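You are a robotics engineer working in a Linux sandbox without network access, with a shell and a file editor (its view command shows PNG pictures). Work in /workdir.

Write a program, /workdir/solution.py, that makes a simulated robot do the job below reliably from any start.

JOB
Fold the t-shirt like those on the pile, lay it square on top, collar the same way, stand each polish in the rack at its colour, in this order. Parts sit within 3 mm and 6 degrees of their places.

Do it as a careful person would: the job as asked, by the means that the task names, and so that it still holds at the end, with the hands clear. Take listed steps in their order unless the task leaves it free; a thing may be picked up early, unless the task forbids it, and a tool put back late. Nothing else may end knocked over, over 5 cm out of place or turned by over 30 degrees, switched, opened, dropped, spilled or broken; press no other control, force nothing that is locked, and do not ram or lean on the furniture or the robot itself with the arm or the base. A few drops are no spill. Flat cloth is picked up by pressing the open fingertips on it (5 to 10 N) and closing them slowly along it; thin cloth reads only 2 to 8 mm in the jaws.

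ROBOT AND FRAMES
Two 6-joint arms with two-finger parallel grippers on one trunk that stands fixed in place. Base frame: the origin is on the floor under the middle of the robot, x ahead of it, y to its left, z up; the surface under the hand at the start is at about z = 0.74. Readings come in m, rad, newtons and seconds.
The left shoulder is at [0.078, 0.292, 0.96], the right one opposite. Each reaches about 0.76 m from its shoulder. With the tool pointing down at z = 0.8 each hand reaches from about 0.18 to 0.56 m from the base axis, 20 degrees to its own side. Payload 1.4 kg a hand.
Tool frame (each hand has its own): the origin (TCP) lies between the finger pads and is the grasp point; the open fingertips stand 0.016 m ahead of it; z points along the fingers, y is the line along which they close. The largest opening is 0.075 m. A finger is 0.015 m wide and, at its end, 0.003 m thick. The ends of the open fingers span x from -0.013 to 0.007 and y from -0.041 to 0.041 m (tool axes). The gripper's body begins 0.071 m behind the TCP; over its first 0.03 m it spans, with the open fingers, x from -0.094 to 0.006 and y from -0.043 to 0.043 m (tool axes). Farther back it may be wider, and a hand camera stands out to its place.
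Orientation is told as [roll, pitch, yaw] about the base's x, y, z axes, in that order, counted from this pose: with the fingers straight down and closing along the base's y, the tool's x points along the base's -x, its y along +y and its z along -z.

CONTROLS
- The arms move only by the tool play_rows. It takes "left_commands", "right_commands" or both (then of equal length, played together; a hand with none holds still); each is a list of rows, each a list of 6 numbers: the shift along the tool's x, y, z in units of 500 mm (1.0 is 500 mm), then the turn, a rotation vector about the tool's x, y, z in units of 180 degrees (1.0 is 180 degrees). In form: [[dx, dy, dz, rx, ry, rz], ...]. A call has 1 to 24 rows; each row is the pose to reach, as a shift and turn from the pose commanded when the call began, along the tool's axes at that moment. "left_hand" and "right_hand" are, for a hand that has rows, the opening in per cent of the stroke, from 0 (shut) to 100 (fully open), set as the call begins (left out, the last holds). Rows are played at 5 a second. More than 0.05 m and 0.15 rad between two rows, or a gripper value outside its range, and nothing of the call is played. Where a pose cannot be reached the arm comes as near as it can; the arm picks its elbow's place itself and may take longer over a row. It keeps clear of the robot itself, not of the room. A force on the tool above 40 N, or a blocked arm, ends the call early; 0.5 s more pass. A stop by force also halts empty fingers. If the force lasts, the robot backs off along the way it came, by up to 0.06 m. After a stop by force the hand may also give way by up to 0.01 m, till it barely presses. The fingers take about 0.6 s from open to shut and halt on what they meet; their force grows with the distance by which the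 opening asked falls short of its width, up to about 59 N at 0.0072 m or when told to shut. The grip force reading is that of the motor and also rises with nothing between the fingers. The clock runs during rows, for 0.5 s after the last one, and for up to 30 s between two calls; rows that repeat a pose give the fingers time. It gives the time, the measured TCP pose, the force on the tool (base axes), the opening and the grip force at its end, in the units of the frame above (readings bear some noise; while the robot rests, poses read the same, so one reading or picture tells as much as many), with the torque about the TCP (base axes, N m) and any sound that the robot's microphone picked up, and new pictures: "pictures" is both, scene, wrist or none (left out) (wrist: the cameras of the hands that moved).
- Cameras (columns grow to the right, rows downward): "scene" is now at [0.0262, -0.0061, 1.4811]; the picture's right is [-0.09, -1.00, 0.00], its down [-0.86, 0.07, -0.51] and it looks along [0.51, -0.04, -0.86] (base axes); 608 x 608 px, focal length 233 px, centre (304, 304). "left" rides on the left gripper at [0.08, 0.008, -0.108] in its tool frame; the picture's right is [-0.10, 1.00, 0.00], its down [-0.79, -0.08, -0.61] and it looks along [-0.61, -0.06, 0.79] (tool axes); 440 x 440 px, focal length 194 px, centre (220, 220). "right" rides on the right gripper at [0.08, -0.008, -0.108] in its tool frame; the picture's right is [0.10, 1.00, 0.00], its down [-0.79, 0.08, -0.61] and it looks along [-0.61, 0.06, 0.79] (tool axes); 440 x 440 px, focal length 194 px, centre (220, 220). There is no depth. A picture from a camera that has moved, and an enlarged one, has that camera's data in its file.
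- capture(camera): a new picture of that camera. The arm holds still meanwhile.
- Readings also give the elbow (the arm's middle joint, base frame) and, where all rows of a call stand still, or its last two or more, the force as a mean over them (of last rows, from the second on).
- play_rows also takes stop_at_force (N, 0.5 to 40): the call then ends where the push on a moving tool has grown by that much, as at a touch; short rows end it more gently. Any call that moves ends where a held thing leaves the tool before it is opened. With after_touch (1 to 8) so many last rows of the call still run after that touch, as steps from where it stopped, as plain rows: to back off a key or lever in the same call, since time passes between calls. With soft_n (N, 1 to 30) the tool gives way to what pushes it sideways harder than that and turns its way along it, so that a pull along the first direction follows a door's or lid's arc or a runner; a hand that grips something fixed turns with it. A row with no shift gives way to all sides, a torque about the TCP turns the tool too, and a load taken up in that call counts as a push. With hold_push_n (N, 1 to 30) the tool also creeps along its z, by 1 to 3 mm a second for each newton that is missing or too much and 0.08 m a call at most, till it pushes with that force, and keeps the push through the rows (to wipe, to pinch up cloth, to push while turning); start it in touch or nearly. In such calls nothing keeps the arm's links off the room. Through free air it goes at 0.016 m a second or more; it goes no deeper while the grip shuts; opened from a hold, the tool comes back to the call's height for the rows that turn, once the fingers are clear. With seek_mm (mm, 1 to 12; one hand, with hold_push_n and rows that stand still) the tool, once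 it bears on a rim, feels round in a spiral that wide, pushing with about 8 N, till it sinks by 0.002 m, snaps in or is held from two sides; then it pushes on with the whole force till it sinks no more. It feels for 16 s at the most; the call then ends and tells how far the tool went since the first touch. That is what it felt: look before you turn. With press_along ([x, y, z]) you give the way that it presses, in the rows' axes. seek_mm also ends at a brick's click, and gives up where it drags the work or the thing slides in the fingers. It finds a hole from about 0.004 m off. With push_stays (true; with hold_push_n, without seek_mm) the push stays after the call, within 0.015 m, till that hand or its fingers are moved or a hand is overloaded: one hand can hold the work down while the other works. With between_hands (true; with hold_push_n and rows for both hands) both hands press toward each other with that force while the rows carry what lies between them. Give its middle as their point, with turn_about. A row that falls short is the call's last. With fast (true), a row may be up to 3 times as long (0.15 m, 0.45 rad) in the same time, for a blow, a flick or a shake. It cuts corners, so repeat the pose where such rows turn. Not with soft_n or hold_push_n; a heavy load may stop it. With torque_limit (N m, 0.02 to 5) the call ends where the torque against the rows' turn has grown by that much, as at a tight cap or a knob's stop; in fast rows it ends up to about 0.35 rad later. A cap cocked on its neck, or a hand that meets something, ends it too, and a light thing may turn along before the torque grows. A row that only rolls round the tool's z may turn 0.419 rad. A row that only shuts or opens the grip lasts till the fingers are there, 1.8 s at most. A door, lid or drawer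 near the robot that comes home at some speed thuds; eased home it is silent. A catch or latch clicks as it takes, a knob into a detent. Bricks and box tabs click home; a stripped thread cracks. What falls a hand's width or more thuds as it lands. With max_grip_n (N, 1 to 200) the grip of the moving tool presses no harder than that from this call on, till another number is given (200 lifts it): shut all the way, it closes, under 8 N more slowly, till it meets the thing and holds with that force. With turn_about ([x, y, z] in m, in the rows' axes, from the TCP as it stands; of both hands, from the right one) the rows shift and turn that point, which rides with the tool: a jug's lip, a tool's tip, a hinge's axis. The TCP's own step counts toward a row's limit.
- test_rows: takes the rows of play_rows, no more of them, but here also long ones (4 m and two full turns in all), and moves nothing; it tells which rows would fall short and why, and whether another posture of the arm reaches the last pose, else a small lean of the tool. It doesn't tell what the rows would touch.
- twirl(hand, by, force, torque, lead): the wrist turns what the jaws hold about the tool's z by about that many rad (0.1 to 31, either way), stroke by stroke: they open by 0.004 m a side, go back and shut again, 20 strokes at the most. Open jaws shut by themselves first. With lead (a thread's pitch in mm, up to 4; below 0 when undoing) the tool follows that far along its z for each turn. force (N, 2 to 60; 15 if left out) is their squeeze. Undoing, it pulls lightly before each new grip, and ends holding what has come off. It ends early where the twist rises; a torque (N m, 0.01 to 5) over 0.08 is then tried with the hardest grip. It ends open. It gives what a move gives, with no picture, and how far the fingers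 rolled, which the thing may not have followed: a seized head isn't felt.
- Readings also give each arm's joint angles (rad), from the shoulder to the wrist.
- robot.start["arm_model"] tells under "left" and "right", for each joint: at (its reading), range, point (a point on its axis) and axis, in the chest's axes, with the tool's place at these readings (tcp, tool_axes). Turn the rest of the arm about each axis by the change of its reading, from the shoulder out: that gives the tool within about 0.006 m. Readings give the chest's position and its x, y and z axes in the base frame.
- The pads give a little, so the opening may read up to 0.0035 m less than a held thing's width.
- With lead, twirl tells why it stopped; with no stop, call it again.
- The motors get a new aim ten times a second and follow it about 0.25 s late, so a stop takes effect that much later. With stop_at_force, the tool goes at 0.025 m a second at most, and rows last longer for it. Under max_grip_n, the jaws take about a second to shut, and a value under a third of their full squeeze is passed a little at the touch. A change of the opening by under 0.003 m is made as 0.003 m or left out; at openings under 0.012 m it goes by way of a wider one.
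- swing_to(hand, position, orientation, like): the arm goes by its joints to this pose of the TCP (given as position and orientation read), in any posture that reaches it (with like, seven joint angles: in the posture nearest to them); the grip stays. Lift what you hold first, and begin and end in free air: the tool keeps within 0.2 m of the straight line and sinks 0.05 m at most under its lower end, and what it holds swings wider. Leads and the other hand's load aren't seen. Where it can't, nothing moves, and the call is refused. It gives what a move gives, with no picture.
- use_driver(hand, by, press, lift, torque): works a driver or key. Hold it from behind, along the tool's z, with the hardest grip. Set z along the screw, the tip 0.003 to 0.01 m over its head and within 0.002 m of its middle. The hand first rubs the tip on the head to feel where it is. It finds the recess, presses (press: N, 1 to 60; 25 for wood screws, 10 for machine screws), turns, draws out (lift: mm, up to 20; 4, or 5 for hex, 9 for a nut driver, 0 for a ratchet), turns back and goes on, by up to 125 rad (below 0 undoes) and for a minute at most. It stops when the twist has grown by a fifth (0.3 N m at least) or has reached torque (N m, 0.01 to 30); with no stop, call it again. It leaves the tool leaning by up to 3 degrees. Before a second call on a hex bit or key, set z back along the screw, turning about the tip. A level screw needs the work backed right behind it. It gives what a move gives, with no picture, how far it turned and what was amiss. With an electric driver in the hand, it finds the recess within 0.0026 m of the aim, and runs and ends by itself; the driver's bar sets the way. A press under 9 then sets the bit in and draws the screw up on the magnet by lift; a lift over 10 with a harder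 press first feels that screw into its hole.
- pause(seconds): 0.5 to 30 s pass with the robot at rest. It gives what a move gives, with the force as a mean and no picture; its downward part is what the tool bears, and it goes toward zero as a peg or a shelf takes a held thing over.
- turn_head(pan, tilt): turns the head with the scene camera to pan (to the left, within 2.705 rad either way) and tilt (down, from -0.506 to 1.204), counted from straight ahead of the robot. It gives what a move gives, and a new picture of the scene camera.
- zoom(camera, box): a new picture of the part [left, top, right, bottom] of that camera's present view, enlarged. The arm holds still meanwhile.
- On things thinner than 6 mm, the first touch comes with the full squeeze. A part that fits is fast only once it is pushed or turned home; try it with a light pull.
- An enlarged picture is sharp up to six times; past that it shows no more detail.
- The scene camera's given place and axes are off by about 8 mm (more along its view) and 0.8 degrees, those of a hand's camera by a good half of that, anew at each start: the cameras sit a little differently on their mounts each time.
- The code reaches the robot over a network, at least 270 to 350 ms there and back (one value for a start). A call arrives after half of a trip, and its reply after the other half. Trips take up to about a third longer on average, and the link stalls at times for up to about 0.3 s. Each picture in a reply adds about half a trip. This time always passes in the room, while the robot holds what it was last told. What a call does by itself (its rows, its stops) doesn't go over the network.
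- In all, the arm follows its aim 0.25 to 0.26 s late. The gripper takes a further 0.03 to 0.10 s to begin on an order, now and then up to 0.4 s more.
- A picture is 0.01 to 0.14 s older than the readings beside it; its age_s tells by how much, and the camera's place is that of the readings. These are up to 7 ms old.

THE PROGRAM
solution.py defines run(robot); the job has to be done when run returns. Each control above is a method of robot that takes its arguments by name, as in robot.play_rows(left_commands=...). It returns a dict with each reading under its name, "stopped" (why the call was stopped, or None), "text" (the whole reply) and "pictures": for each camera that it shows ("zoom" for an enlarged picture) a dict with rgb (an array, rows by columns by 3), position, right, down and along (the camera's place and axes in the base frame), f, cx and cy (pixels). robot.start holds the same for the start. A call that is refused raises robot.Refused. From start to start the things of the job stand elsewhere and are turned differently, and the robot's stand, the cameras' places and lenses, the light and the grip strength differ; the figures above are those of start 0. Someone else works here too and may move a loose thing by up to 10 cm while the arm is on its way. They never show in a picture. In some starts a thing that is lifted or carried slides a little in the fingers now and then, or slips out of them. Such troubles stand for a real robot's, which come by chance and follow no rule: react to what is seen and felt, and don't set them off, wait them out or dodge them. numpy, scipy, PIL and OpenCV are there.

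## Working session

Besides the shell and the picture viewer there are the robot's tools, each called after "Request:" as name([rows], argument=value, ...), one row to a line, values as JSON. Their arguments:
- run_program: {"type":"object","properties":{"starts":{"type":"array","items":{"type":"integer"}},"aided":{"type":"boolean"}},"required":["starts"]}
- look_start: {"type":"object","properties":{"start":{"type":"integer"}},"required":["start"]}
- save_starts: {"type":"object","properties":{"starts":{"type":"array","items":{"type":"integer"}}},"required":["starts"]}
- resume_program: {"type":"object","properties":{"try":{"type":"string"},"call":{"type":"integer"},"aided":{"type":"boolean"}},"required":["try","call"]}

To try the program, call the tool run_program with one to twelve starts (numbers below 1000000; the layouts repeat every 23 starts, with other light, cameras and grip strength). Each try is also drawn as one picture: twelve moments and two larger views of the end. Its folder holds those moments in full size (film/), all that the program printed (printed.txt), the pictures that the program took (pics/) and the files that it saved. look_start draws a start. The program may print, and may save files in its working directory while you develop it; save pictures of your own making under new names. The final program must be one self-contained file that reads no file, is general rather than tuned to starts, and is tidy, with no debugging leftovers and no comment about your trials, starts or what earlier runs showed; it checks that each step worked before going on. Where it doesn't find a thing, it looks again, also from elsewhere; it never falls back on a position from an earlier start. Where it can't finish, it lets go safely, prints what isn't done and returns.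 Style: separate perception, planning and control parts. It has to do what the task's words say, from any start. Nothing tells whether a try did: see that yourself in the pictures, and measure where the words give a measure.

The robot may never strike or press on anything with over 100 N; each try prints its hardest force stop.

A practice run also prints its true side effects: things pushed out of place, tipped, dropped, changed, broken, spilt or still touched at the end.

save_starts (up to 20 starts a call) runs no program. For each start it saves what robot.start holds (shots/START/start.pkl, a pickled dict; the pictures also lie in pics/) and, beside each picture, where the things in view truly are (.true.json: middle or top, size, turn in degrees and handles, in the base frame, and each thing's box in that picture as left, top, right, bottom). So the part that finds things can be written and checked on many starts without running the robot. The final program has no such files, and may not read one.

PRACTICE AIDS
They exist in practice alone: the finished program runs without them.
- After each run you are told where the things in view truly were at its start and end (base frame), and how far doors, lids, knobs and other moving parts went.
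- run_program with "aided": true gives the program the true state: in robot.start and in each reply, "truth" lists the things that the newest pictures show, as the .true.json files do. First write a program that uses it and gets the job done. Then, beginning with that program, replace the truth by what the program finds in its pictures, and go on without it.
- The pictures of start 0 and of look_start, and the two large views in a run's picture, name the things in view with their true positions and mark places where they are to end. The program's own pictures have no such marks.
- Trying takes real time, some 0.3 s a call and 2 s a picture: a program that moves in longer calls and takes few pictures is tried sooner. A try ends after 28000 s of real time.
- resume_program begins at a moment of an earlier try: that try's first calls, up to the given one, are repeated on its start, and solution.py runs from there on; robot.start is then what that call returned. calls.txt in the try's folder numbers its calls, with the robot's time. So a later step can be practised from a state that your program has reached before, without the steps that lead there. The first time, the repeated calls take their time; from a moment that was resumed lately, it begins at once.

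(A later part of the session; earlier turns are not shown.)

```bash
cd /workdir; cat src/b_polish.py src/dbg.py x6.py
```

```text
RACK_TOP, RACK_SIZE = TABLE + 0.02, np.array([0.15, 0.11])
HOLES = np.array([(0.05, 0.032), (0.0, 0.032), (-0.05, 0.032), (0.025, -0.0202), (-0.025, -0.0202)])
DOTS, HOLE_RADIUS, HOLE_DEPTH, DOT_RADIUS = HOLES - (0.0, 0.0225), 0.0126, 0.013, 0.006
BOTTLE_HEIGHT, BOTTLE_RADIUS, CAP_RADIUS, LABEL = 0.052, 0.012, 0.0073, (0.0112, 0.0212)
POLISH_AREA = Frame((0.48, 0.25), 0), 0.34, 0.33


def hue(colours):
    return normalised(np.nan_to_num(colours, nan=1.0) + np.float32(0.05))


def peaks(scores, apart, least):
    """The cells of a map that are the highest within so many cells, the highest first."""
    cells = np.argwhere((scores == ndimage.maximum_filter(scores, 2 * apart + 1)) & (scores > least))
    return [tuple(cell) for cell in sorted(cells, key=lambda cell: -scores[tuple(cell)])]


def spot_kernel(spots, radius, angle, step):
    """A filter that takes the mean over round spots on the rack, turned by angle."""
    reach = int(0.09 / step)
    kernel = np.zeros((2 * reach + 1,) * 2, np.float32)
    for row, column in np.rint(Frame((0, 0), angle).to_base(spots) / step).astype(int) + reach:
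        cv2.circle(kernel, (int(column), int(row)), round(radius / step), 1, -1)
    return kernel / kernel.sum()


def search_rack(picture, area):
    """The frame in which holes and dots stand out from the wood in the rack's pattern, and how well they do."""
    step = 0.002
    places = grid(*area, step)
    colours = np.nan_to_num(picture.colours(at_height(places, RACK_TOP)), nan=1.0)
    wood = cv2.medianBlur(np.clip(128 * colours, 0, 255).astype(np.uint8), 25) / np.float32(128)
    painted = np.minimum(length(hue(colours) - hue(wood)) / 0.12, 1)
    unlike = np.maximum(painted, np.clip(3 - 3 * length(colours) / (length(wood) + 0.01), 0, 1))
    bare = np.r_[HOLES + (0.025, 0), HOLES - (0.025, 0), DOTS + (0.013, 0), DOTS - (0.013, 0)]
    found = []
    for angle in range(0, 360, 4):
        scores = (cv2.filter2D(painted, -1, 0.5 * spot_kernel(DOTS, 0.003, angle, step))
                  + cv2.filter2D(unlike, -1, 0.5 * spot_kernel(HOLES, 0.009, angle, step) - spot_kernel(bare, 0.002, angle, step)))
        cell = np.unravel_index(scores.argmax(), scores.shape)
        found.append((Frame(places[cell], angle + area[0].angle), scores[cell]))
    return max(found, key=lambda pair: pair[1])


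def rings(middles, radius, angles):
    """Points on level circles, with the tangent at each."""
    points = np.reshape(middles, (-1, 1, 3)) + at_height(radius * unit(angles), 0.0)
    return points.reshape(-1, 3), np.tile(at_height(unit(angles + 90), 0.0), (len(points), 1))


def rack_outline(_):
    holes = rings(at_height(HOLES, 0.0), HOLE_RADIUS, np.arange(0, 360, 12))
    dots = rings(at_height(DOTS, 0.0007), DOT_RADIUS, np.arange(0, 360, 15))
    return np.r_[holes[0], dots[0]], np.r_[holes[1], dots[1]]


def bottle_outline(viewpoint):
    """The sides of a bottle's body and cap, and the near half of its foot, as seen from a point in its own axes."""
    facing = bearing(viewpoint)
    points, tangents = rings((0, 0, 0.0004), BOTTLE_RADIUS - 0.0007, facing + np.linspace(-65, 65, 21))
    for radius, heights in ((BOTTLE_RADIUS, (0.003, 0.009)), (BOTTLE_RADIUS + 0.0003, (0.013, 0.02)), (CAP_RADIUS, (0.0325, 0.0355))):
        graze = np.degrees(np.arccos(radius / length(viewpoint[:2])))
        sides, _ = rings(np.outer(np.linspace(*heights, 7), UP), radius, facing + np.array([-graze, graze]))
        points, tangents = np.r_[points, sides], np.r_[tangents, np.tile(UP, (len(sides), 1))]
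    for height in LABEL:
        band = rings((0, 0, height), BOTTLE_RADIUS + 0.0003, facing + np.linspace(-65, 65, 11))
        points, tangents = np.r_[points, band[0]], np.r_[tangents, band[1]]
    return points, tangents


def edge_planes(picture, points, tangents, reach):
    """Looks for the edge within reach of each point of an outline.

    Gives which points have one, and the normals of the planes through the camera that touch those edges."""
    rays = points - picture.position
    across = normalised(np.cross(tangents, rays))
    pixel = length(rays).mean() / picture.focal
    blur, offsets = max(pixel, reach / 6), np.linspace(-1.5 * reach, 1.5 * reach, 61)
    lines = rays[:, None] + offsets[:, None] * across[:, None]
    colours = np.mean([picture.colours(picture.position + lines + along * tangents[:, None])
                       for along in np.linspace(-0.0006, 0.0006, 5)], 0)
    sigma = blur / (offsets[1] - offsets[0])
    slopes = ndimage.gaussian_filter1d(hue(colours) * 2 + np.sqrt(colours), sigma, axis=1, order=1, mode="nearest")
    steps = np.nan_to_num(2.5 * sigma * length(slopes))
    summit = (steps >= ndimage.maximum_filter1d(steps, 5, axis=1)) & (abs(offsets) <= reach) & (steps > 0.025)
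    best = (summit * np.sqrt(steps) * np.exp(-0.5 * (offsets / reach) ** 2)).argmax(1)
    rows = np.nonzero(summit.any(1))[0]
    return rows, normalised(np.cross(tangents[rows], lines[rows, best[rows]]))


def fit_outline(picture, pose, outline, spread, reaches):
    """Moves a thing till its outline lies on edges in the picture; spread tells how far it is likely to be off.

    Gives its pose and the share of the outline that was found."""
    def moved(shares):
        return pose[0] + shares[:3] * spread[:3], turned(pose[1], shares[3:] * spread[3:])

    shares = np.zeros(6)
    for reach in reaches:
        place, axes = moved(shares)
        points, tangents = outline((picture.position - place) @ axes)
        rows, planes = edge_planes(picture, place + points @ axes.T, tangents @ axes.T, reach)

        def misses(shares):
            place, axes = moved(shares)
            return ((place + points[rows] @ axes.T - picture.position) * planes).sum(1) / (0.2 * reach)

        def residuals(shares):
            off = misses(shares)
            return np.r_[off / np.sqrt(1 + off ** 2 / 2), shares]

        shares = optimize.least_squares(residuals, shares, max_nfev=12).x
    return moved(shares), np.sum(abs(misses(shares)) < 2) / len(points)


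def flat_pose(frame, z):
    return at_height(frame.origin, z), turned(np.eye(3), np.radians(frame.angle) * UP)


class Rack:
    """The rack's frame, and how much of its outline was seen there."""

    def __init__(self, picture):
        frame, self.likeness = search_rack(picture, POLISH_AREA)
        (place, axes), _ = fit_outline(picture, flat_pose(frame, RACK_TOP), rack_outline,
                                       np.array([0.01, 0.01, 0, 0, 0, 0.1]), (0.005, 0.003, 0.002))
        self.frame = Frame(place, bearing(axes[:, 0]))
        self.seats = at_height(self.frame.to_base(HOLES), RACK_TOP - HOLE_DEPTH)
        self.colours = picture.colours(at_height(self.frame.to_base(DOTS), RACK_TOP)[None])[0]

    def covers(self, place, margin=0.0):
        return (abs(self.frame.to_local(place)) < RACK_SIZE / 2 + margin).all(-1)


def find_bottles(picture, area, z=TABLE):
    """The bottles that stand on a level, told by their white caps: the place and the colour of each."""
    places = grid(*area, 0.002)
    away = unit(bearing(places - picture.position[:2]))

    def seen(beyond, aside, height):
        return picture.colours(at_height(places + beyond * away + aside * away[..., ::-1] * (-1, 1), z + height))

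    def white(*where):
        colours = np.nan_to_num(seen(*where))
        return np.clip(6 * (colours[..., 2] - colours[..., 0]), 0, 1) * (colours[..., 0] > 0.7)

    def unlike_table(*where):
        return np.minimum(length(np.nan_to_num(seen(*where), nan=1.0) - 1) / 0.4, 1)

    cap = np.mean([white(0, aside, height) for aside in (-0.0045, 0.0045) for height in (0.036, 0.045, 0.053)], 0)
    round_cap = np.mean([white(0, -0.0115, 0.048), white(0, 0.0115, 0.048), white(0.008, 0, 0.056)], 0)
    body = np.mean([unlike_table(0, aside, height) for aside in (-0.009, 0.009) for height in (0.004, 0.024)], 0)
    scores = ndimage.gaussian_filter(cap - 0.7 * round_cap + 0.5 * (body - 1), 1)
    shoulder = np.median([seen(-0.011, aside, 0.0255) for aside in (-0.004, 0, 0.004)], 0)
    return [(at_height(places[cell], z), shoulder[cell], scores[cell]) for cell in peaks(scores, 10, 0.55)]


def fit_bottle(picture, pose, rise, tilt):
    """A bottle's pose and the share of its outline that was found, given how unsure its height and tilt (rad) are."""
    spread = np.array([0.007, 0.007, rise, tilt, tilt, 0])
    return fit_outline(picture, pose, bottle_outline, spread, (0.007, 0.004, 0.002, 0.001, 0.0006))


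def fit_rack(picture, frame):
    spread = np.array([0.007, 0.007, 0.004, 0.02, 0.02, 0.03])
    return fit_outline(picture, flat_pose(frame, RACK_TOP), rack_outline, spread, (0.008, 0.004, 0.002, 0.0012))


def bottles_by_colour(picture, rack, colours):
    """Where the foot of each bottle that is seen stands, by the number of its hole."""
    found = find_bottles(picture, POLISH_AREA)[:len(colours) + 2]
    if not found:
        return {}
    unlike = length(hue(colours)[:, None] - hue(np.array([bottle[1] for bottle in found])))
    feet = {}
    for hole, index in zip(*optimize.linear_sum_assignment(unlike - 0.2 * np.array([bottle[2] for bottle in found]))):
        if unlike[hole, index] < 0.2:
            cap = picture.pixels(found[index][0] + 0.044 * UP)
            seated, on_top = (at_height(picture.on_level(cap, z + 0.044), z) for z in (RACK_TOP - HOLE_DEPTH, RACK_TOP))
            feet[hole] = (seated if length(rack.seats - seated).min() < 0.005
                          else on_top if rack.covers(on_top) else found[index][0])
    return feet


# ---------------------------------------------------------------- debugging wrapper (never in the final file)
import pickle, sys, traceback, time
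np.set_printoptions(precision=4, suppress=True, linewidth=200)
def log(*a):
    with open('log.txt', 'a') as f: print(*a, file=f)
Frame.__repr__ = lambda s: f'F({s.origin[0]:.4f},{s.origin[1]:.4f},{s.angle:.1f})'
RECORD = []
_play = Arms.play
def play(s, poses, opening=None, **o):
    done = _play(s, poses, opening, **o); r = s.reply
    f = sys._getframe(1)
    while f.f_code.co_name in ('follow', 'travel', 'stay', 'press', 'park', 'look', 'settle'): f = f.f_back
    tag = f'{f.f_code.co_name}:{f.f_lineno}'
    for h in poses:
        p, R = s.reading(h); cp, cR = poses[h][-1]
        log(f"{r['clock']:6.1f} {tag} {h[0]}{len(poses[h])} p", np.round(s.pose(h)[0], 3), 'err', np.round(1000 * (p - cp)).astype(int), 'rot', np.round(np.degrees(turn_between(cR, R))).astype(int),
            'F', np.round(r[h + '_ft_force']).astype(int), 'gap', round(1000 * r[h + '_finger_gap'], 1), round(r[h + '_finger_force']), r['stopped'] or '')
    std = ('clock', 'left_', 'right_', 'chest', 'head pan', 'left joints allow', 'right joints allow', 'truth', 'pictures', 'stops so far')
    extra = [l for l in r['text'].split('\n') if not l.startswith(std)]
    if extra: log('    TEXT', extra)
    if o.get('pictures'):
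        for t in r.get('truth', []):
            if t['name'].startswith('folded') and f.f_code.co_name not in ('take', 'sight', 'stand'): log('   truth', t['centre'], t['yaw'] + 90)
    RECORD.append((tag, {h: poses[h][-1] for h in poses}, {h: s.models[h].error for h in HANDS}, {k: v for k, v in r.items() if k not in ('text',)}))
    return done
Arms.play = play
LOOKS = []
_look = Head.look
def look(s, *a):
    z = s.robot.zoom
    class R:
        def zoom(self, **k):
            r = z(**k); self.r = r; return r
    real, s.robot = s.robot, R()
    try: p = _look(s, *a)
    finally: rr, s.robot = s.robot, real
    LOOKS.append((sys._getframe(1).f_code.co_name, rr.r['pictures']['zoom'], s.colour, s.error, rr.r.get('truth', []), rr.r.get('clock')))
    for t in rr.r.get('truth', []):
        if t['name'].startswith('folded'): log('   truth', t['centre'], t['yaw'] + 90)
    return p
Head.look = look
SHOTS = []
def plain(p): return dict(rgb=np.clip(p.rgb * 150, 0, 255).round().astype(np.uint8), position=p.position, right=p.axes[0], down=p.axes[1], along=p.axes[2], f=p.focal, cx=p.centre[0] + 0.5, cy=p.centre[1] + 0.5)
def keep(tag, job, picture, **more):
    SHOTS.append(dict(tag=tag, picture=plain(picture), hand=job.arms.pose('left'), clock=job.arms.reply['clock'], **{k: plain(v) if isinstance(v, Picture) else v for k, v in more.items()}))
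def calibrate_left(arms, f):
    target = Target(f.find_shirt(), f.shirt); hand = 'left'; shots = []
    for place, heading, tilt, towards in CALIBRATION_VIEWS[hand]:
        arms.travel({hand: arms.models[hand].nearest(place, attitude(heading, tilt * unit(towards)))})
        arms.stay([hand], pictures="wrist"); shots.append((arms.reading(hand), arms.reply["pictures"][hand]))
    colour = table_colour(shots[0][1])
    arms.models[hand], agreement = calibrated(hand, [(reading, Picture(data, colour)) for reading, data in shots], target); arms.colours[hand] = colour
def dump(**more):
    pickle.dump(dict(shots=SHOTS, record=RECORD, looks=LOOKS, **more), open('record.pkl', 'wb'))
def snap(picture, name, frame, z, reach):
    g = frame.to_base(np.stack(np.mgrid[reach:-reach:400j, reach:-reach:400j], -1))
    im = np.clip(np.nan_to_num(picture.colours(at_height(g, z))) * [230, 200, 160], 0, 255).astype(np.uint8).copy()
    for a in (-1, 1):
        for b in (-1, 1): cv2.circle(im, (int(200 - b * 0.1075 / reach * 200), int(200 - a * 0.122 / reach * 200)), 2, (255, 0, 0), -1)
    cv2.imwrite(name + '.png', im[..., ::-1])
def variant(robot, starts):
    for i, s in enumerate(starts):
        if abs(robot.start['left_position'][0] - KEYS[s][0]) + abs(robot.start['left_position'][1] - KEYS[s][1]) < 0.002: return i
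    return 0
def test(arms, way):
    r = arms.robot.test_rows(**{h + '_commands': arms.rows(h, way[h]) for h in way})
    return [l for l in r['text'].split('\n') if not l.startswith(('clock', 'left_', 'right_', 'chest', 'head pan', 'truth', 'pictures'))]
def run(robot):
    try:
        arms = Arms(robot); arms.park(*HANDS); head = Head(robot); f = Folder(arms, head)
        calibrate_left(arms, f)
        r = Racker(arms, head); r.survey(); k = variant(robot, [0, 5, 14, 12, 2, 9, 17, 6, 3, 21, 22, 11])
        for n, h in enumerate(np.argsort(-length(r.rack.seats[:, :2] - r.reacher.arm.waist[:2]))):
            m = r.reacher.move(r.feet[h], r.rack.seats[h], r.others(h)); log('MOVE', h, m)
            if m is None: continue
            load = r.take(h, m)
            if load and r.stand(h, m, load, (k + n) % 3): r.feet[h] = r.rack.seats[h]
            else: r.survey()
        r.survey()
    except Exception: log(traceback.format_exc()); print(traceback.format_exc()[-300:])
    dump()
```

```bash
cd /workdir; cat src/b_perception.py
```

```text
# ======================================================================================
# Perception
# ======================================================================================
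PLATE = np.array([[-0.0823, -0.431], [0.159, -0.431], [0.159, 0.4332], [-0.0823, 0.4332]])  # the robot's own
PLATE_TOP = 0.8647
CLOTH_TOP = TABLE + 0.003
PILE_LENGTH, PILE_WIDTH, PILE_TOP = 0.244, 0.215, TABLE + 0.042
PILE_PRINT = (-0.046, 0.004)      # where the print lies on a folded shirt
CELL = 0.0015
PRINT_GRID = 0.002 * np.stack(np.mgrid[-28:29, -28:29], -1)


class Picture:
    """A picture with its camera. Colours are given relative to that of the table top."""

    def __init__(self, data, table_colour=1.0):
        self.rgb = data["rgb"].astype(np.float32) / np.float32(table_colour)
        self.position = np.array(data["position"], float)
        self.axes = np.array([data["right"], data["down"], data["along"]], float)
        self.focal, self.centre = data["f"], np.array([data["cx"], data["cy"]]) - 0.5

    def corrected(self, error):
        """The same picture with its camera shifted by error[:3] and turned by error[3:]."""
        other = copy.copy(self)
        other.position, other.axes = self.position + error[:3], turned(self.axes.T, error[3:]).T
        return other

    def pixels(self, points):
        seen = (np.asarray(points) - self.position) @ self.axes.T
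        return self.centre + self.focal * seen[..., :2] / np.maximum(seen[..., 2:], 1e-4)

    def rays(self, pixels):
        return at_height((pixels - self.centre) / self.focal, 1.0) @ self.axes

    def on_level(self, pixels, z):
        rays = self.rays(pixels)
        return (self.position + rays * (z - self.position[2]) / rays[..., 2:])[..., :2]

    def colours(self, points):
        """The colours seen at points in space; not a number outside the picture."""
        pixels = self.pixels(points).astype(np.float32)
        flat = pixels.reshape(-1, pixels.shape[-2], 2)
        colours = cv2.remap(self.rgb, flat, None, cv2.INTER_LINEAR, borderValue=(np.nan,) * 3)
        return colours.reshape(*pixels.shape[:-1], 3)


def table_colour(data):
    """The colour that the table top has in a camera's picture."""
    colours = Picture(data).colours(at_height(grid(Frame((0.53, -0.1), 0), 0.28, 0.55, 0.01), TABLE)).reshape(-1, 3)
    return np.median(colours[(colours[:, 0] > 0.95 * colours[:, 1]) & (colours[:, 0] > 90)], 0)


def greenness(colours):
    return np.nan_to_num((colours[..., 1] - colours[..., 0]) / (colours[..., 1] + colours[..., 0] + 0.1))


def grid(frame, ahead, left, step):
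    return frame.to_base(np.stack(np.mgrid[-ahead:ahead:step, -left:left:step], -1))


def robust_fit(residuals, start, scales=(10, 3, 1)):
    for scale in scales:
        start = optimize.least_squares(residuals, start, loss="cauchy", f_scale=scale, x_scale=0.01, max_nfev=25).x
    return start


def outline_points(corners, spacing, margin):
    """Points along an anticlockwise polygon, with the outward normal at each."""
    points, normals = [], []
    for first, second in zip(corners, np.roll(corners, -1, 0)):
        side = Frame(first, bearing(second - first))
        places = side.point(np.arange(margin, length(second - first) - margin, spacing))
        points.append(places)
        normals.append(np.tile(-side.left, (len(places), 1)))
    return np.concatenate(points), np.concatenate(normals)


def find_edges(picture, points, normals, z, measure, reach, least):
    """Searches along each normal for the steepest rise of measure; gives pixels and which were found."""
    offsets = np.arange(-reach, reach, 0.0005)
    lines = at_height(points[:, None] + offsets[:, None] * normals[:, None], z)
    slopes = np.nan_to_num(ndimage.gaussian_filter1d(measure(picture.colours(lines)), 3, axis=1, order=1))
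    best, rows = slopes.argmax(1), np.arange(len(points))
    found = (best > 6) & (best < len(offsets) - 7) & (slopes[rows, best] > least)
    return picture.pixels(lines[rows, best])[found], found


def head_camera_error(picture):
    """How far the head camera is from where it is said to be, judged by the robot's own plate."""
    points, normals = outline_points(PLATE, 0.006, 0.012)
    pixels, found = find_edges(picture, points, normals, PLATE_TOP, lambda c: c.mean(-1), 0.04, 0.007)
    if found.sum() < 60:
        return np.zeros(6)

    def residuals(error):
        off = picture.corrected(error).on_level(pixels, PLATE_TOP) - points[found]
        return np.r_[(off * normals[found]).sum(1) / 0.001, error[:3] / 0.008, error[3:] / 0.012]

    return robust_fit(residuals, np.zeros(6))


class Garment:
    """A patch of green cloth seen from above: its points and the middle of its print."""

    def __init__(self, points, emblem):
        self.points, self.emblem = points, emblem

    def ends(self, frame, offsets):
        """How far ahead the cloth ends, on lines that run at these offsets to the left."""
        local = frame.to_local(self.points)
        strips = [local[abs(local[:, 1] - offset) < 0.003, 0] for offset in offsets]
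        return np.array([strip.max() if len(strip) else np.nan for strip in strips])

    def edge(self, frame, offsets):
        """The straight edge ahead of a frame: how far off it is, and by how much it is turned."""
        ends = self.ends(frame, offsets)
        offsets, ends = offsets[np.isfinite(ends)], ends[np.isfinite(ends)]
        if len(ends) < 4:
            raise Trouble("an edge of the shirt is hidden")
        slope, distance = stats.siegelslopes(ends, offsets)
        return distance, -np.degrees(np.arctan(slope))


def patches(mask, least):
    """The connected parts of a mask that have at least so many cells, the largest first."""
    labels, _ = ndimage.label(mask)
    sizes = np.bincount(labels.ravel())
    return [labels == index for index in sizes.argsort()[::-1] if index and sizes[index] >= least]


def cloth_map(picture, middle, reach, z):
    """Places on a level, and which of them show cloth and which its white print."""
    places = grid(Frame(middle, 0), *reach, CELL)
    colours = picture.colours(at_height(places, z))
    cloth = ndimage.binary_fill_holes(ndimage.binary_opening(greenness(colours) > 0.22, iterations=2))
    return places, cloth, ndimage.binary_opening(cloth & (colours[..., 0] > 0.6), iterations=2)


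def find_garments(picture, middle, reach, z):
    """The garments within reach of a place, the largest first."""
    places, cloth, white = cloth_map(picture, middle, reach, z)
    return [Garment(places[patch], places[(patches(patch & white, 1) + [patch])[0]].mean(0))
            for patch in patches(cloth, 0.015 / CELL ** 2)]


def find_emblems(picture, middle, reach, z):
    """The middles of the prints within reach of a place, the nearest first."""
    places, _, white = cloth_map(picture, middle, (reach, reach), z)
    return sorted((places[patch].mean(0) for patch in patches(white, 0.0015 / CELL ** 2)),
                  key=lambda place: length(place - middle))


class Shirt:
    """The measures of the shirt as it lies flat. Its frame is at the middle of the hem."""

    def __init__(self, picture, garment):
        frame = Frame(garment.emblem, bearing(garment.emblem - garment.points.mean(0)))
        for _ in range(2):
            hem, hem_turn = garment.edge(frame.moved(turn=180), np.arange(-0.12, 0.121, 0.01))
            body = np.arange(0.03, 0.22, 0.01) - hem
            left, left_turn = garment.edge(frame.moved(body.mean(), turn=90), body.mean() - body)
            right, right_turn = garment.edge(frame.moved(body.mean(), turn=-90), body - body.mean())
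            frame = frame.moved(body.mean(), (left - right) / 2, (hem_turn + left_turn + right_turn) / 3)
        self.frame = frame.moved(-garment.edge(frame.moved(turn=180), np.arange(-0.12, 0.121, 0.01))[0])
        self.outline = garment.points[::7]
        local = self.frame.to_local(garment.points)
        self.width, self.span, self.length = left + right, np.ptp(local[:, 1]), local[:, 0].max()
        self.shoulder = garment.ends(self.frame, np.array([-0.5, 0.5]) * PILE_WIDTH).mean()
        self.emblem = self.frame.to_local(garment.emblem)
        self.pattern = print_pattern(picture, Frame(garment.emblem, self.frame.angle), CLOTH_TOP)


def print_pattern(picture, frame, z):
    """The red channel round a print, smoothed and scaled so that a product of two is their likeness."""
    red = np.nan_to_num(picture.colours(at_height(frame.to_base(PRINT_GRID), z))[..., 0])
    red = cv2.GaussianBlur(red, (0, 0), 1.2)[length(PRINT_GRID) < 0.052]
    red = red - red.mean()
    return red / (length(red) + 1e-9)


def find_print(picture, pattern, place, z, angles):
    """The frame of the print that lies near a place, and how like the pattern it is (up to 1)."""
    def unlikeness(x):
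        return -print_pattern(picture, Frame(place + x[:2] / 1000, x[2]), z) @ pattern

    start = min((np.array([0, 0, angle]) for angle in angles), key=unlikeness)
    fit = optimize.minimize(unlikeness, start, method="Nelder-Mead",
                            options=dict(initial_simplex=start + 4 * np.eye(4, 3), xatol=0.1, fatol=1e-4))
    return Frame(place + fit.x[:2] / 1000, fit.x[2]), -fit.fun


class PileMark:
    """The print on top of the pile, by which the pile is found again."""

    def __init__(self, pattern, z, offset):
        self.pattern, self.z, self.offset = pattern, z, np.asarray(offset)

    def find(self, picture, expected, reach, turn):
        """The pile's frame, if it is within reach and turn of the one expected."""
        angles = expected.angle + np.arange(-turn, turn + 1, 6)
        found = [find_print(picture, self.pattern, place, self.z, angles)
                 for place in find_emblems(picture, expected.to_base(self.offset), reach + 0.07, self.z)]
        mark, likeness = max(found, key=lambda pair: pair[1], default=(None, 0.0))
        self.likeness = likeness
        return mark.moved(*-self.offset) if likeness > 0.7 else None


def half_folded(picture, shirt, expected):
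    """The frame of the shirt after its first fold, the likeness of its print, and its length."""
    z = TABLE + 0.008
    garments = find_garments(picture, expected.origin, (0.36, 0.3), z)
    garment = min(garments, key=lambda g: length(g.emblem - expected.origin), default=None)
    if garment is None:
        raise Trouble("the half-folded shirt is not in sight")
    emblem, likeness = find_print(picture, shirt.pattern, garment.emblem, z, expected.angle + np.arange(-30, 31, 6))
    distance, turn = garment.edge(emblem.moved(turn=180), np.arange(-0.13, 0.131, 0.01))
    fold = emblem.moved(-distance, 0, turn)
    fold = fold.moved(0, fold.to_local(emblem.origin)[1] - shirt.emblem[1])
    return fold.moved(PILE_LENGTH / 2), likeness, np.nanmax(garment.ends(fold, np.arange(-0.1, 0.101, 0.01)))


class Target:
    """The flat shirt as a calibration target: the distance from each place to an edge of its green."""
    STEP = 0.001

    def __init__(self, picture, shirt):
        places = grid(Frame(shirt.frame.point(shirt.length / 2), 0), 0.36, 0.36, self.STEP)
        green = greenness(picture.colours(at_height(places, CLOTH_TOP))) > 0.22
        green = patches(green, 1)[0]
        inside, outside = ndimage.distance_transform_edt(green), ndimage.distance_transform_edt(~green)
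        self.corner = places[0, 0]
        self.distances = ndimage.gaussian_filter(np.where(green, 0.5 - inside, outside - 0.5), 1) * self.STEP

    def distance(self, xy):
        return ndimage.map_coordinates(self.distances, ((xy - self.corner) / self.STEP).T, order=1, mode="nearest")


def green_edge(picture):
    """Pixels where green cloth borders on something light, to a fraction of a pixel."""
    green = cv2.GaussianBlur(greenness(picture.rgb), (0, 0), 0.8) - 0.22
    dark = cv2.dilate((picture.rgb[..., 1] < 0.33).astype(np.uint8), np.ones((7, 7), np.uint8))
    light = cv2.dilate((picture.rgb[..., 0] > 0.6).astype(np.uint8), np.ones((7, 7), np.uint8))
    pixels = []
    for down, right in ((1, 0), (0, 1)):
        here, there = green[:-1, :-1], green[down:green.shape[0] - 1 + down, right:green.shape[1] - 1 + right]
        rows, columns = np.nonzero((here * there < 0) & (light > dark)[:-1, :-1])
        share = here[rows, columns] / (here[rows, columns] - there[rows, columns])
        pixels.append(np.c_[columns + right * share, rows + down * share])
    return np.concatenate(pixels)


def calibrated(hand, views, target):
    """The arm's errors, from pairs of its reading and its camera's picture of the target."""
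    edges = []
    for _, picture in views:
        pixels = green_edge(picture)
        pixels = pixels[picture.rays(pixels)[:, 2] < -0.3]
        edges.append(pixels[::max(1, len(pixels) // 250)])
    usual = Arm.USUAL_DROOP * np.eye(16)[9]

    def misses(error):
        arm, found = Arm(hand, error), []
        for (reading, picture), pixels in zip(views, edges):
            picture = picture.corrected(arm.camera_error(reading, picture.position))
            places = picture.on_level(pixels, CLOTH_TOP)
            found.append(target.distance(places) / (0.001 + 0.008 * length(places - picture.position[:2])))
        return np.concatenate(found)

    def residuals(error, scale):
        off = misses(error)
        return np.r_[0.25 * off / np.sqrt(1 + (off / scale) ** 2), (error - usual) / Arm.ERROR_SPREAD]

    error = usual
    for scale in (20, 8, 3, 1.2):
        error = optimize.least_squares(residuals, error, args=(scale,), x_scale=Arm.ERROR_SPREAD, max_nfev=8).x
    return Arm(hand, error), np.mean(abs(misses(error)) < 1.5)
```

```bash
cd /workdir; cat src/c_planning.py src/e_job.py
```

```text
# ======================================================================================
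# Planning
# ======================================================================================
PARKED = {"left": ((0.25, 0.58, 0.93), attitude(56, 5 * unit(56))),
          "right": ((0.16, -0.64, 0.93), attitude(-74, 5 * unit(-74)))}
CALIBRATION_VIEWS = {  # place, heading, tilt and its direction: the shirt is seen from all of them
    "left": [((0.36, 0.05, 0.90), -45, 0, 0), ((0.30, 0.12, 1.05), -40, 12, -40), ((0.33, -0.1, 0.84), 0, 15, -55),
             ((0.5, -0.12, 0.84), -45, 42, -45), ((0.58, 0.05, 0.86), -100, 22, -30)],
    "right": [((0.36, -0.2, 0.90), 20, 0, 0), ((0.45, 0.0, 0.86), -50, 5, 35), ((0.55, -0.1, 0.84), 22, 30, 22),
              ((0.6, -0.28, 0.86), 90, 15, 0), ((0.30, -0.25, 1.05), 20, 12, 20)]}
HALF_FOLD_PLACE = Frame((0.50, -0.065), 72)   # within both hands' reach, as is the pile's place beside it
PILE_STAGE, STAGE_LEEWAY, HOME_LEEWAY = Frame((0.405, -0.348), 82), (0.027, 0.018, 11), (0.01, 0.01, 4)


def by_hand(steps):
    return {hand: [step[hand] for step in steps] for hand in steps[0]}


class HalfFold:
    """Both hands pinch the shirt's waist, lift it so that its halves hang back to back, and lay it down."""
    OPENING, INSET, WAIST_LINE, HANG, TAUT = 0.05, 0.035, 0.245, 0.265, 0.002

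    def __init__(self, models, shirt, goal):
        self.models, self.goal = models, goal
        self.line, self.spread = shirt.frame.moved(self.WAIST_LINE), shirt.width / 2 - self.INSET

    def hands(self, line, height, taut=TAUT, lean=0.0, level=False):
        poses = {}
        for hand, side in zip(HANDS, (1, -1)):
            place = at_height(line.point(0, side * (self.spread + taut)), TABLE + height)
            axes = attitude(line.angle - 90, lean * line.ahead * (hand == "right"))
            poses[hand] = self.models[hand].nearest(place, axes, 0.495, level)
        return poses

    def pinch(self):
        return self.hands(self.line, 0.002, taut=0.0, level=True)

    def lift(self):
        top, start = self.line.moved(0.06), self.goal.moved(PILE_LENGTH / 2 + self.OPENING / 2)
        return by_hand([self.hands(self.line.towards(top, t), 0.03 + 0.27 * t) for t in (0.1, 0.4, 0.7, 1)]
                       + [self.hands(Frame(top.towards(start, t * t).origin, top.towards(start, t).angle), 0.3)
                          for t in np.linspace(0.125, 1, 8)])

    def lay(self):
        return by_hand([self.hands(self.goal.moved(PILE_LENGTH * (0.5 - t) + self.OPENING / 2),
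                                   self.HANG + (0.012 - self.HANG) * t, lean=28 * t) for t in np.linspace(0, 1, 9)])

    def leave(self):
        fold = self.goal.moved(self.OPENING / 2 - PILE_LENGTH / 2)
        return by_hand([self.hands(fold.moved(-back), height, lean=28) for back, height in ((0.025, 0.045), (0.04, 0.12))])


class SideFold:
    """Both hands pinch the half-folded shirt along its left fold line and lift it, so that the left
    side hangs behind the rest. Lowered onto the pile in a zigzag, the right side goes under first."""
    OPENING, LINE, GRIPS, TAUT = 0.072, 0.11, {"left": 0.08, "right": -0.10}, 0.003
    HANG, RAMP, OVERSHOOT, BULGE, END, LEAN, TOE_IN = 0.38, 0.206, 0.0, 0.0, (0.092, 0.015), 20, 20

    def __init__(self, models, half, pile):
        self.models, self.line, self.pile = models, half.moved(0, self.LINE), pile

    def hands(self, line, z, carried=1.0, lean=0.0):
        poses = {}
        for hand, side in zip(HANDS, (1, -1)):
            place = at_height(line.point(self.GRIPS[hand] + side * self.TAUT * (carried > 0)), z)
            heading = line.angle + (180 if hand == "left" else -10 * carried)
            axes = attitude(heading, -side * self.TOE_IN * line.ahead - lean * line.left)
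            poses[hand] = self.models[hand].nearest(place, axes, 0.503 if hand == "left" else 0.495, not carried)
        return poses

    def over_pile(self, left, height, lean=0.0):
        return self.hands(self.pile.moved(0, left), PILE_TOP + height, lean=lean)

    def pinch(self):
        return self.hands(self.line, TABLE + 0.004, carried=0.0)

    def lift(self):
        top, start = self.line.moved(0, -0.08), self.pile.moved(0, self.HANG - self.RAMP - PILE_WIDTH / 2)
        rise = PILE_TOP + self.HANG - TABLE
        return by_hand([self.hands(self.line.towards(top, t), TABLE + rise * t, 0.01) for t in (0.1, 0.3, 0.5, 0.7, 0.9)]
                       + [self.hands(top.towards(start, t), TABLE + rise, t) for t in (0.25, 0.5, 0.75, 1)])

    def lay(self):
        bend = np.array([-PILE_WIDTH / 2 - self.OVERSHOOT, self.RAMP - self.OVERSHOOT])
        there = [bend + t * (self.HANG - bend[1]) for t in (0.75, 0.5, 0.25, 0)]
        back = [(*(bend + t * (self.END - bend) + self.BULGE * np.sin(np.pi * t)), self.LEAN * t)
                for t in np.linspace(0.1, 1, 10)]
        return by_hand([self.over_pile(*step) for step in there + back])

    def leave(self):
        return by_hand([self.over_pile(self.END[0] + out, self.END[1] + up, lean)
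                        for out, up, lean in ((0.022, 0.035, self.LEAN), (0.025, 0.1, 0))])


class Pusher:
    """Plans how the fingertips push the pile by its lower shirt.

    A steady push moves the pile along an arc, and each arc needs one line of force. Places of the
    pile are rows of x, y and angle here.
    """
    # The straight part of each side: its inward normal, its distance from the middle, and its two ends.
    SIDES = np.array([(-5, 0.115, -0.062, 0.052), (86, 0.105, -0.065, 0.07),
                      (180, 0.113, -0.057, 0.05), (270, 0.097, -0.07, 0.06)])
    LEVER_SQUARED, SLANT, STANDOFF, CLEARANCE, LONGEST = 0.008, 13, 0.035, 0.003, 0.15
    GRIPPER = np.array([(x, side * (0.003 + 0.34 * back), -back) for back in np.arange(0, 0.071, 0.005)
                        for x in (0.007, -0.009 - 0.65 * back) for side in (-1, 1)]
                       + [(x, y, -0.087) for x in (0.006, -0.094) for y in (-0.043, 0.043)]
                       + [(x, y, -0.115) for x in (0.06, 0.1) for y in (-0.025, 0.025)])

    def __init__(self, arm, loaded, table_edge, keep_out=None):
        self.arm, self.table_edge, self.keep_out = arm, table_edge, keep_out
        self.random = np.random.default_rng(0)
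        stances = [self.stance(turn, upright + tilt, side_tilt, loaded)
                   for turn, upright in ((180, 0), (90, 19), (-90, 19), (0, 33)) for tilt in (11, 4, 0, -6, -13, -20)
                   for side_tilt in (0, -10, 10, -20, 20, -28, 28, -36, 36, -44, 44)]
        self.stances = sorted((stance for stance in stances if stance.cost < 0.3), key=lambda stance: stance.cost)
        self.costs = np.array([stance.cost for stance in self.stances] + [np.inf])
        self.lenses = np.array([(stance.offset + stance.axes @ LENS)[:2] for stance in self.stances]).T
        contacts = arm.waist[:2] + np.arange(0.15, 0.75, 0.01)[:, None, None] * unit(0)
        self.reachable = np.stack([arm.reaches(*self.pose(contacts, np.arange(0, 360, 5), stance), 0.492)
                                   for stance in self.stances], -1)

    def stance(self, turn, tilt, side_tilt, loaded):
        """How the hand stands for a push along x: turned, tilted away from the pile and tilted along its side."""
        slope = np.tan(np.radians([tilt, side_tilt]))
        axes = attitude(turn, np.degrees(np.arctan(length(slope))) * slope / (length(slope) + 1e-9))
        points = self.GRIPPER @ axes.T
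        height = points[:, 2] - points[:, 2].min() + self.CLEARANCE
        touching = np.where(height < 0.01, points[:, 0], -1).argmax()
        overhang = points[(height > 0.028) & (height < (0.09 if loaded else 0.045)), 0].max() - points[touching, 0]
        jaws_level = turn % 180 == 0 and side_tilt == 0
        cost = ((30 * max(0, overhang + 0.004) if loaded else 12 * max(0, overhang + 0.001)) + 0.001 * abs(side_tilt)
                + 0.0003 * abs(tilt) + 0.06 * (not jaws_level) + 10 * max(0, height[touching] - 0.006) + (height[-8:].min() < 0.02))
        offset = np.r_[-points[touching, 0], 0 if jaws_level else -points[touching, 1], self.CLEARANCE - points[:, 2].min()]
        return Stance(cost, axes, offset, FULL_OPENING * jaws_level, (turn, tilt, side_tilt, overhang))

    @staticmethod
    def pose(contact, normal, stance):
        turn = turned(np.eye(3), np.multiply.outer(np.radians(normal), UP))
        return at_height(contact, TABLE) + turn @ stance.offset, turn @ stance.axes

    @staticmethod
    def along(starts, ends, share):
        """Where the pile is after a share of the arcs from starts to ends."""
        shift, turn = ends[..., :2] - starts[..., :2], wrap(ends[..., 2] - starts[..., 2])
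        chord = length(shift) * share * np.sinc(turn * share / 360) / np.sinc(turn / 360)
        return at_height(starts[..., :2] + chord[..., None] * unit(bearing(shift) + turn * (share - 1) / 2),
                         starts[..., 2] + turn * share)

    def lines(self, starts, ends):
        """For each arc: the side that is pushed, the slant of the force, and where along the side it bears."""
        shift, turn = ends[..., :2] - starts[..., :2], wrap(ends[..., 2] - starts[..., 2])
        direction = bearing(shift) - turn / 2 - starts[..., 2]
        side = self.SIDES[np.rint(direction / 90).astype(int) % 4]
        slant = wrap(direction - side[..., 0])
        lever = self.LEVER_SQUARED * 2 * np.sin(np.radians(turn / 2)) / (length(shift) + 1e-6)
        return side, slant, -(lever + side[..., 1] * np.sin(np.radians(slant))) / np.cos(np.radians(slant))

    @staticmethod
    def contact(places, side, offset, standoff=0.0):
        normal = places[..., 2] + side[..., 0]
        back = (side[..., 1] + standoff)[..., None] * unit(normal)
        return places[..., :2] - back + offset[..., None] * unit(normal + 90), normal

    def rated(self, starts, ends):
        """The cost of each arc, and the best stance for it."""
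        starts, ends = np.broadcast_arrays(starts, ends)
        costs, choices = np.full(starts.shape[:-1], np.inf), np.zeros(starts.shape[:-1], int)
        side, slant, offset = self.lines(starts, ends)
        room = np.minimum(offset - side[..., 2], side[..., 3] - offset)
        possible = (abs(slant) < self.SLANT) & (room > 0)
        starts, ends, side, slant, offset, room = (values[possible] for values in (starts, ends, side, slant, offset, room))
        usable, off_limits = True, 0.0
        for share, standoff in ((0, self.STANDOFF), (0, 0), (0.33, 0), (0.67, 0), (1, 0)):
            places = self.along(starts, ends, share)
            contact, normal = self.contact(places, side, offset, standoff)
            out = contact - self.arm.waist[:2]
            usable = usable & self.reachable[np.clip(np.rint(100 * length(out) - 15), 0, 59).astype(int),
                                             np.rint((normal - bearing(out)) / 5).astype(int) % 72]
            usable &= ~at_plate(contact[:, :1] + unit(-normal) @ self.lenses,
                                contact[:, 1:] + unit(90 - normal) @ self.lenses, TABLE)
            off_limits = np.maximum(off_limits, self.trespass(places, contact) if share else 0)
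        choices[possible] = np.where(usable.any(1), usable.argmax(1), -1)
        costs[possible] = (0.1 + length(ends[:, :2] - starts[:, :2]) + self.costs[choices[possible]] + 10 * off_limits
                           + 0.08 * (slant / self.SLANT) ** 2 + 3 * np.maximum(0, 0.015 - room))
        return costs, choices

    def trespass(self, places, contact):
        """How far the pile comes too near the table's edges, or it or the fingers the shirt."""
        worst = np.maximum(0, np.maximum(self.table_edge + 0.13 - places[:, 0], -0.625 - places[:, 1]))
        if self.keep_out:
            extent = abs(unit(places[:, 2] - self.keep_out.angle)) @ [PILE_LENGTH / 2, PILE_WIDTH / 2]
            worst = np.maximum(worst, self.keep_out.to_local(places)[:, 0] + extent)
            worst = np.maximum(worst, self.keep_out.to_local(contact)[:, 0] + 0.04)
        return worst

    def neighbours(self, place, backwards):
        """Places that one push leads to from a place, or from which one leads there."""
        chord = 0.012 * 25 ** self.random.random(24000)
        others = place + np.c_[chord[:, None] * unit(360 * self.random.random(24000)),
                               600 * chord * self.random.uniform(-1, 1, 24000)]
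        return others[(self.rated(others, place) if backwards else self.rated(place, others))[0] < 1]

    def improved(self, here, plans, berth):
        """The cost and the first place of the best plan that is found round some with equally many pushes."""
        for spread in (0.02, 0.012, 0.007, 0.004, 0.002, 0.0):
            miss = berth.miss(plans[:, -1])
            costs = self.rated(np.insert(plans[:, :-1], 0, here, 1), plans)[0].sum(1) + np.where(miss < 0.6, 0.1 * miss, np.inf)
            best = plans[costs.argsort()[:30]]
            steps = self.random.normal(size=(60,) + best.shape) * (spread, spread, 400 * spread)
            plans = np.concatenate([best, *(best + steps * (self.random.random(steps.shape[:-1] + (1,)) < 0.7))])
        return costs.min(), best[0, 0]

    def next_place(self, here, berth):
        """Where the first push of the cheapest plan of up to three leads."""
        firsts, lasts = self.neighbours(here, False), self.neighbours(berth.middle, True)
        ends = berth.middle + self.random.uniform(-0.6, 0.6, (1000, 1, 3)) * berth.leeway
        halfway = np.concatenate([firsts, lasts, [here]])[:, None]
        detours = np.stack(np.broadcast_arrays(np.r_[firsts[:200], [here]][:, None], np.r_[lasts[:150], [here]]), 2)
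        options = [self.improved(here, plans, berth) for plans in (
            ends, np.insert(halfway, 1, berth.middle, 1), np.insert(detours.reshape(-1, 2, 3), 2, berth.middle, 1))]
        cost, place = min(options, key=lambda option: option[0])
        self.last_plan = [round(o[0], 3) for o in options] + [9]
        if cost == np.inf:
            raise Trouble("the pile cannot be pushed to where it is needed")
        return place

    def next_push(self, pile, berth):
        """The next push, cut short if it is too long to be foreseen well."""
        there = self.next_place(pile.row, berth)
        side, slant, offset = self.lines(pile.row, there)
        stance = self.stances[self.rated(pile.row[None], there)[1][0]]
        sweep = np.hypot(length(there[:2] - pile.origin), np.sqrt(self.LEVER_SQUARED) * np.radians(wrap(there[2] - pile.angle)))
        share = 1 / np.ceil(sweep / (self.LONGEST + stance.opening * 2))
        places = self.along(pile.row, there, np.linspace(0, share, 2 + int(share * sweep / 0.015)))
        if stance.opening:
            offset = np.clip(offset, side[2] + 0.03, side[3] - 0.03)
        self.last_plan += [side[0], round(float(slant)), round(float(offset), 3), np.round(stance.name, 3), places[-1]]
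        return Push(*zip(*self.pose(*self.contact(places[[0, -1]], side, offset, self.STANDOFF), stance)),
                    list(zip(*self.pose(*self.contact(places, side, offset), stance))), stance.opening,
                    Frame(places[-1], places[-1, 2]))


Stance = collections.namedtuple("Stance", "cost axes offset opening name")
Push = collections.namedtuple("Push", "before after poses opening outcome")


class Berth:
    """Where the pile is wanted, with the leeway in x, y and angle."""

    def __init__(self, frame, leeway):
        self.middle, self.leeway = frame.row, np.array(leeway)

    def miss(self, places):
        """How far off places are, as a share of the leeway."""
        return length(wrap(places - self.middle) / self.leeway)


def view_of(arm, place, height, turn):
    """A pose in which the hand's camera looks down on a place from a height above the table, past the fingers."""
    heading = arm.bearing(place) + turn
    for inward in np.arange(0.0, 0.4, 0.02):
        lens = at_height(place - inward * unit(arm.bearing(place)), TABLE + height)
        lean = np.degrees(np.arctan2(inward, height))
        axes = tilted(attitude(heading, -10 * unit(heading)), lean * unit(arm.bearing(place)))
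        if arm.reaches(lens - axes @ LENS, axes, 0.49):
            return lens - axes @ LENS, axes
    raise Trouble(f"the {arm.hand} hand cannot get a view of {np.round(place, 2)}")


# ======================================================================================
# The job
# ======================================================================================
class Folder:
    """Folds the shirt onto the pile."""
    FORCE, SLOW = 8, True

    def __init__(self, arms, head):
        self.arms, self.head = arms, head
        self.shirt = self.half = self.mark = self.pile = self.home = None

    def find_shirt(self):
        middle = (0.5, -0.14)
        picture = self.head.look(middle, 0.42)
        garments = find_garments(picture, middle, (0.36, 0.4), CLOTH_TOP)
        if not garments:
            raise Trouble("the shirt is not in sight")
        self.shirt = Shirt(picture, garments[0])
        return picture

    def calibrate(self):
        """Learns each arm's errors by looking at the flat shirt with its camera."""
        target = Target(self.find_shirt(), self.shirt)
        for hand in HANDS:
            shots = []
            for place, heading, tilt, towards in CALIBRATION_VIEWS[hand]:
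                self.arms.travel({hand: self.arms.models[hand].nearest(place, attitude(heading, tilt * unit(towards)))})
                self.arms.stay([hand], pictures="wrist")
                shots.append((self.arms.reading(hand), self.arms.reply["pictures"][hand]))
            self.arms.park(hand)
            colour = table_colour(shots[0][1])
            model, agreement = calibrated(hand, [(reading, Picture(data, colour)) for reading, data in shots], target)
            log('CAL', hand, agreement, np.degrees(model.error[:6]).round(1), (1000 * model.error[6:]).round())
            self.arms.models[hand], self.arms.colours[hand] = model, colour

    def pinch(self, poses, opening):
        above = {hand: self.arms.models[hand].nearest(*raised(pose, 0.1)) for hand, pose in poses.items()}
        self.arms.travel(above, opening, then={hand: [raised(pose, 0.025)] for hand, pose in poses.items()})
        self.gather(poses, self.FORCE)

    def gather(self, poses, force):
        self.arms.press(poses, force, 4)
        log('PRESSED', {h: (1000 * (self.arms.pose(h)[0] - poses[h][0])).round() for h in poses})
        if self.SLOW:
            self.arms.stay(poses, opening=0.0, max_grip_n=7)
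        self.arms.stay(poses, opening=0.0, max_grip_n=200)

    def let_go(self, way):
        self.arms.stay(HANDS, 2, opening=0.028)
        self.arms.follow(way, 0.03)
        self.arms.park(*HANDS)

    def fold_in_half(self):
        fold = HalfFold(self.arms.models, self.shirt, HALF_FOLD_PLACE)
        self.pinch(fold.pinch(), fold.OPENING)
        self.arms.follow(fold.lift(), 0.04)
        self.arms.stay(HANDS, 2)
        self.arms.follow(fold.lay(), 0.04)
        self.let_go(fold.leave())
        self.find_half()

    def find_half(self):
        picture = self.head.look(HALF_FOLD_PLACE.origin, 0.36)
        snap(picture, 'a_half', HALF_FOLD_PLACE, 0.748, 0.3)
        self.half, likeness, size = half_folded(picture, self.shirt, HALF_FOLD_PLACE)
        log('HALF', self.half, likeness, size)

    def search_pile(self):
        """Looks for the pile all over its side of the table."""
        self.arms.park("right")
        middle = Frame((0.45, -0.5), 0)
        pile = self.mark.find(self.head.look(middle.origin, 0.36), middle, 0.2, 180)
        log('SEARCH', pile, self.mark.likeness)
        if pile is None:
            raise Trouble("the pile is not in sight")
        return pile

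    def find_pile(self, expected):
        """Looks down on the pile with the right hand's camera."""
        for attempt in range(3):
            picture = self.arms.look("right", view_of(self.arms.models["right"], expected.to_base(self.mark.offset), 0.33, 100))
            pile = self.mark.find(picture, expected, 0.07, 36)
            log('PILE', pile, 'expected', expected, self.mark.likeness)
            if pile and length(pile.origin - expected.origin) < 0.05:
                return pile
            expected = pile or self.search_pile()
        return expected

    def push(self, push):
        model = self.arms.models["right"]
        self.arms.travel({"right": model.nearest(*raised(push.before, 0.11))}, push.opening,
                         then={"right": [raised(push.before, 0.015)]})
        self.arms.follow({"right": [push.before, push.poses[0]]}, 0.02)
        self.arms.shove("right", push.poses)
        RECORD[-1][3]['push'] = push.poses, push.opening, self.pile.row, self.plan
        self.arms.follow({"right": [push.after, model.nearest(*raised(push.after, 0.12))]}, 0.035)

    def slide_pile(self, berth, loaded):
        keep_out = None if loaded else self.half.moved(-PILE_LENGTH / 2 - 0.01)
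        pusher = Pusher(self.arms.models["right"], loaded, self.shirt.frame.origin[0] - 0.03, keep_out)
        for _ in range(8):
            if berth.miss(self.pile.row) < 1:
                return
            push = pusher.next_push(self.pile, berth)
            log('PLAN', *pusher.last_plan); self.plan = pusher.last_plan
            self.push(push)
            self.pile = self.find_pile(push.outcome)

    def fetch_pile(self):
        self.mark = PileMark(self.shirt.pattern, PILE_TOP - 0.003, PILE_PRINT)
        self.home = self.pile = self.find_pile(self.search_pile())
        self.slide_pile(Berth(PILE_STAGE, STAGE_LEEWAY), loaded=False)

    def holds_all_layers(self, hand):
        return self.arms.gap(hand) + 3e-5 * self.arms.squeeze(hand) > 0.0056

    def fold_onto_pile(self):
        fold = SideFold(self.arms.models, self.half, self.pile)
        poses = fold.pinch()
        snap(self.head.look((0.45, -0.2), 0.4), 'b_staged', Frame((0.45, -0.2), 90), 0.76, 0.34)
        self.pinch(poses, fold.OPENING)
        for force in (self.FORCE + 4, 4):
            poses = {hand: pose for hand, pose in poses.items() if not self.holds_all_layers(hand)}
            if poses:
                self.arms.stay(poses, opening=FULL_OPENING)
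                self.gather(poses, force)
        self.arms.stay(HANDS, pictures='wrist')
        self.arms.follow(fold.lift(), 0.04)
        self.arms.stay(HANDS, 2, pictures='wrist')
        self.head.look((0.5, -0.45), 0.5)
        self.arms.follow(fold.lay(), 0.03)
        self.head.look((0.45, -0.38), 0.3)
        self.let_go(fold.leave())
        picture = self.head.look(self.pile.origin, 0.23)
        snap(picture, 'c_laid', self.pile, 0.795, 0.2)
        z = PILE_TOP + 0.015
        place = (find_emblems(picture, self.pile.to_base(PILE_PRINT), 0.12, z) + [self.pile.origin])[0]
        self.mark = PileMark(print_pattern(picture, Frame(place, self.pile.angle), z), z, self.pile.to_local(place))

    def return_pile(self):
        self.slide_pile(Berth(self.home, HOME_LEEWAY), loaded=True)
        snap(self.head.look(self.pile.origin, 0.23), 'd_end', self.pile, 0.795, 0.2)
```

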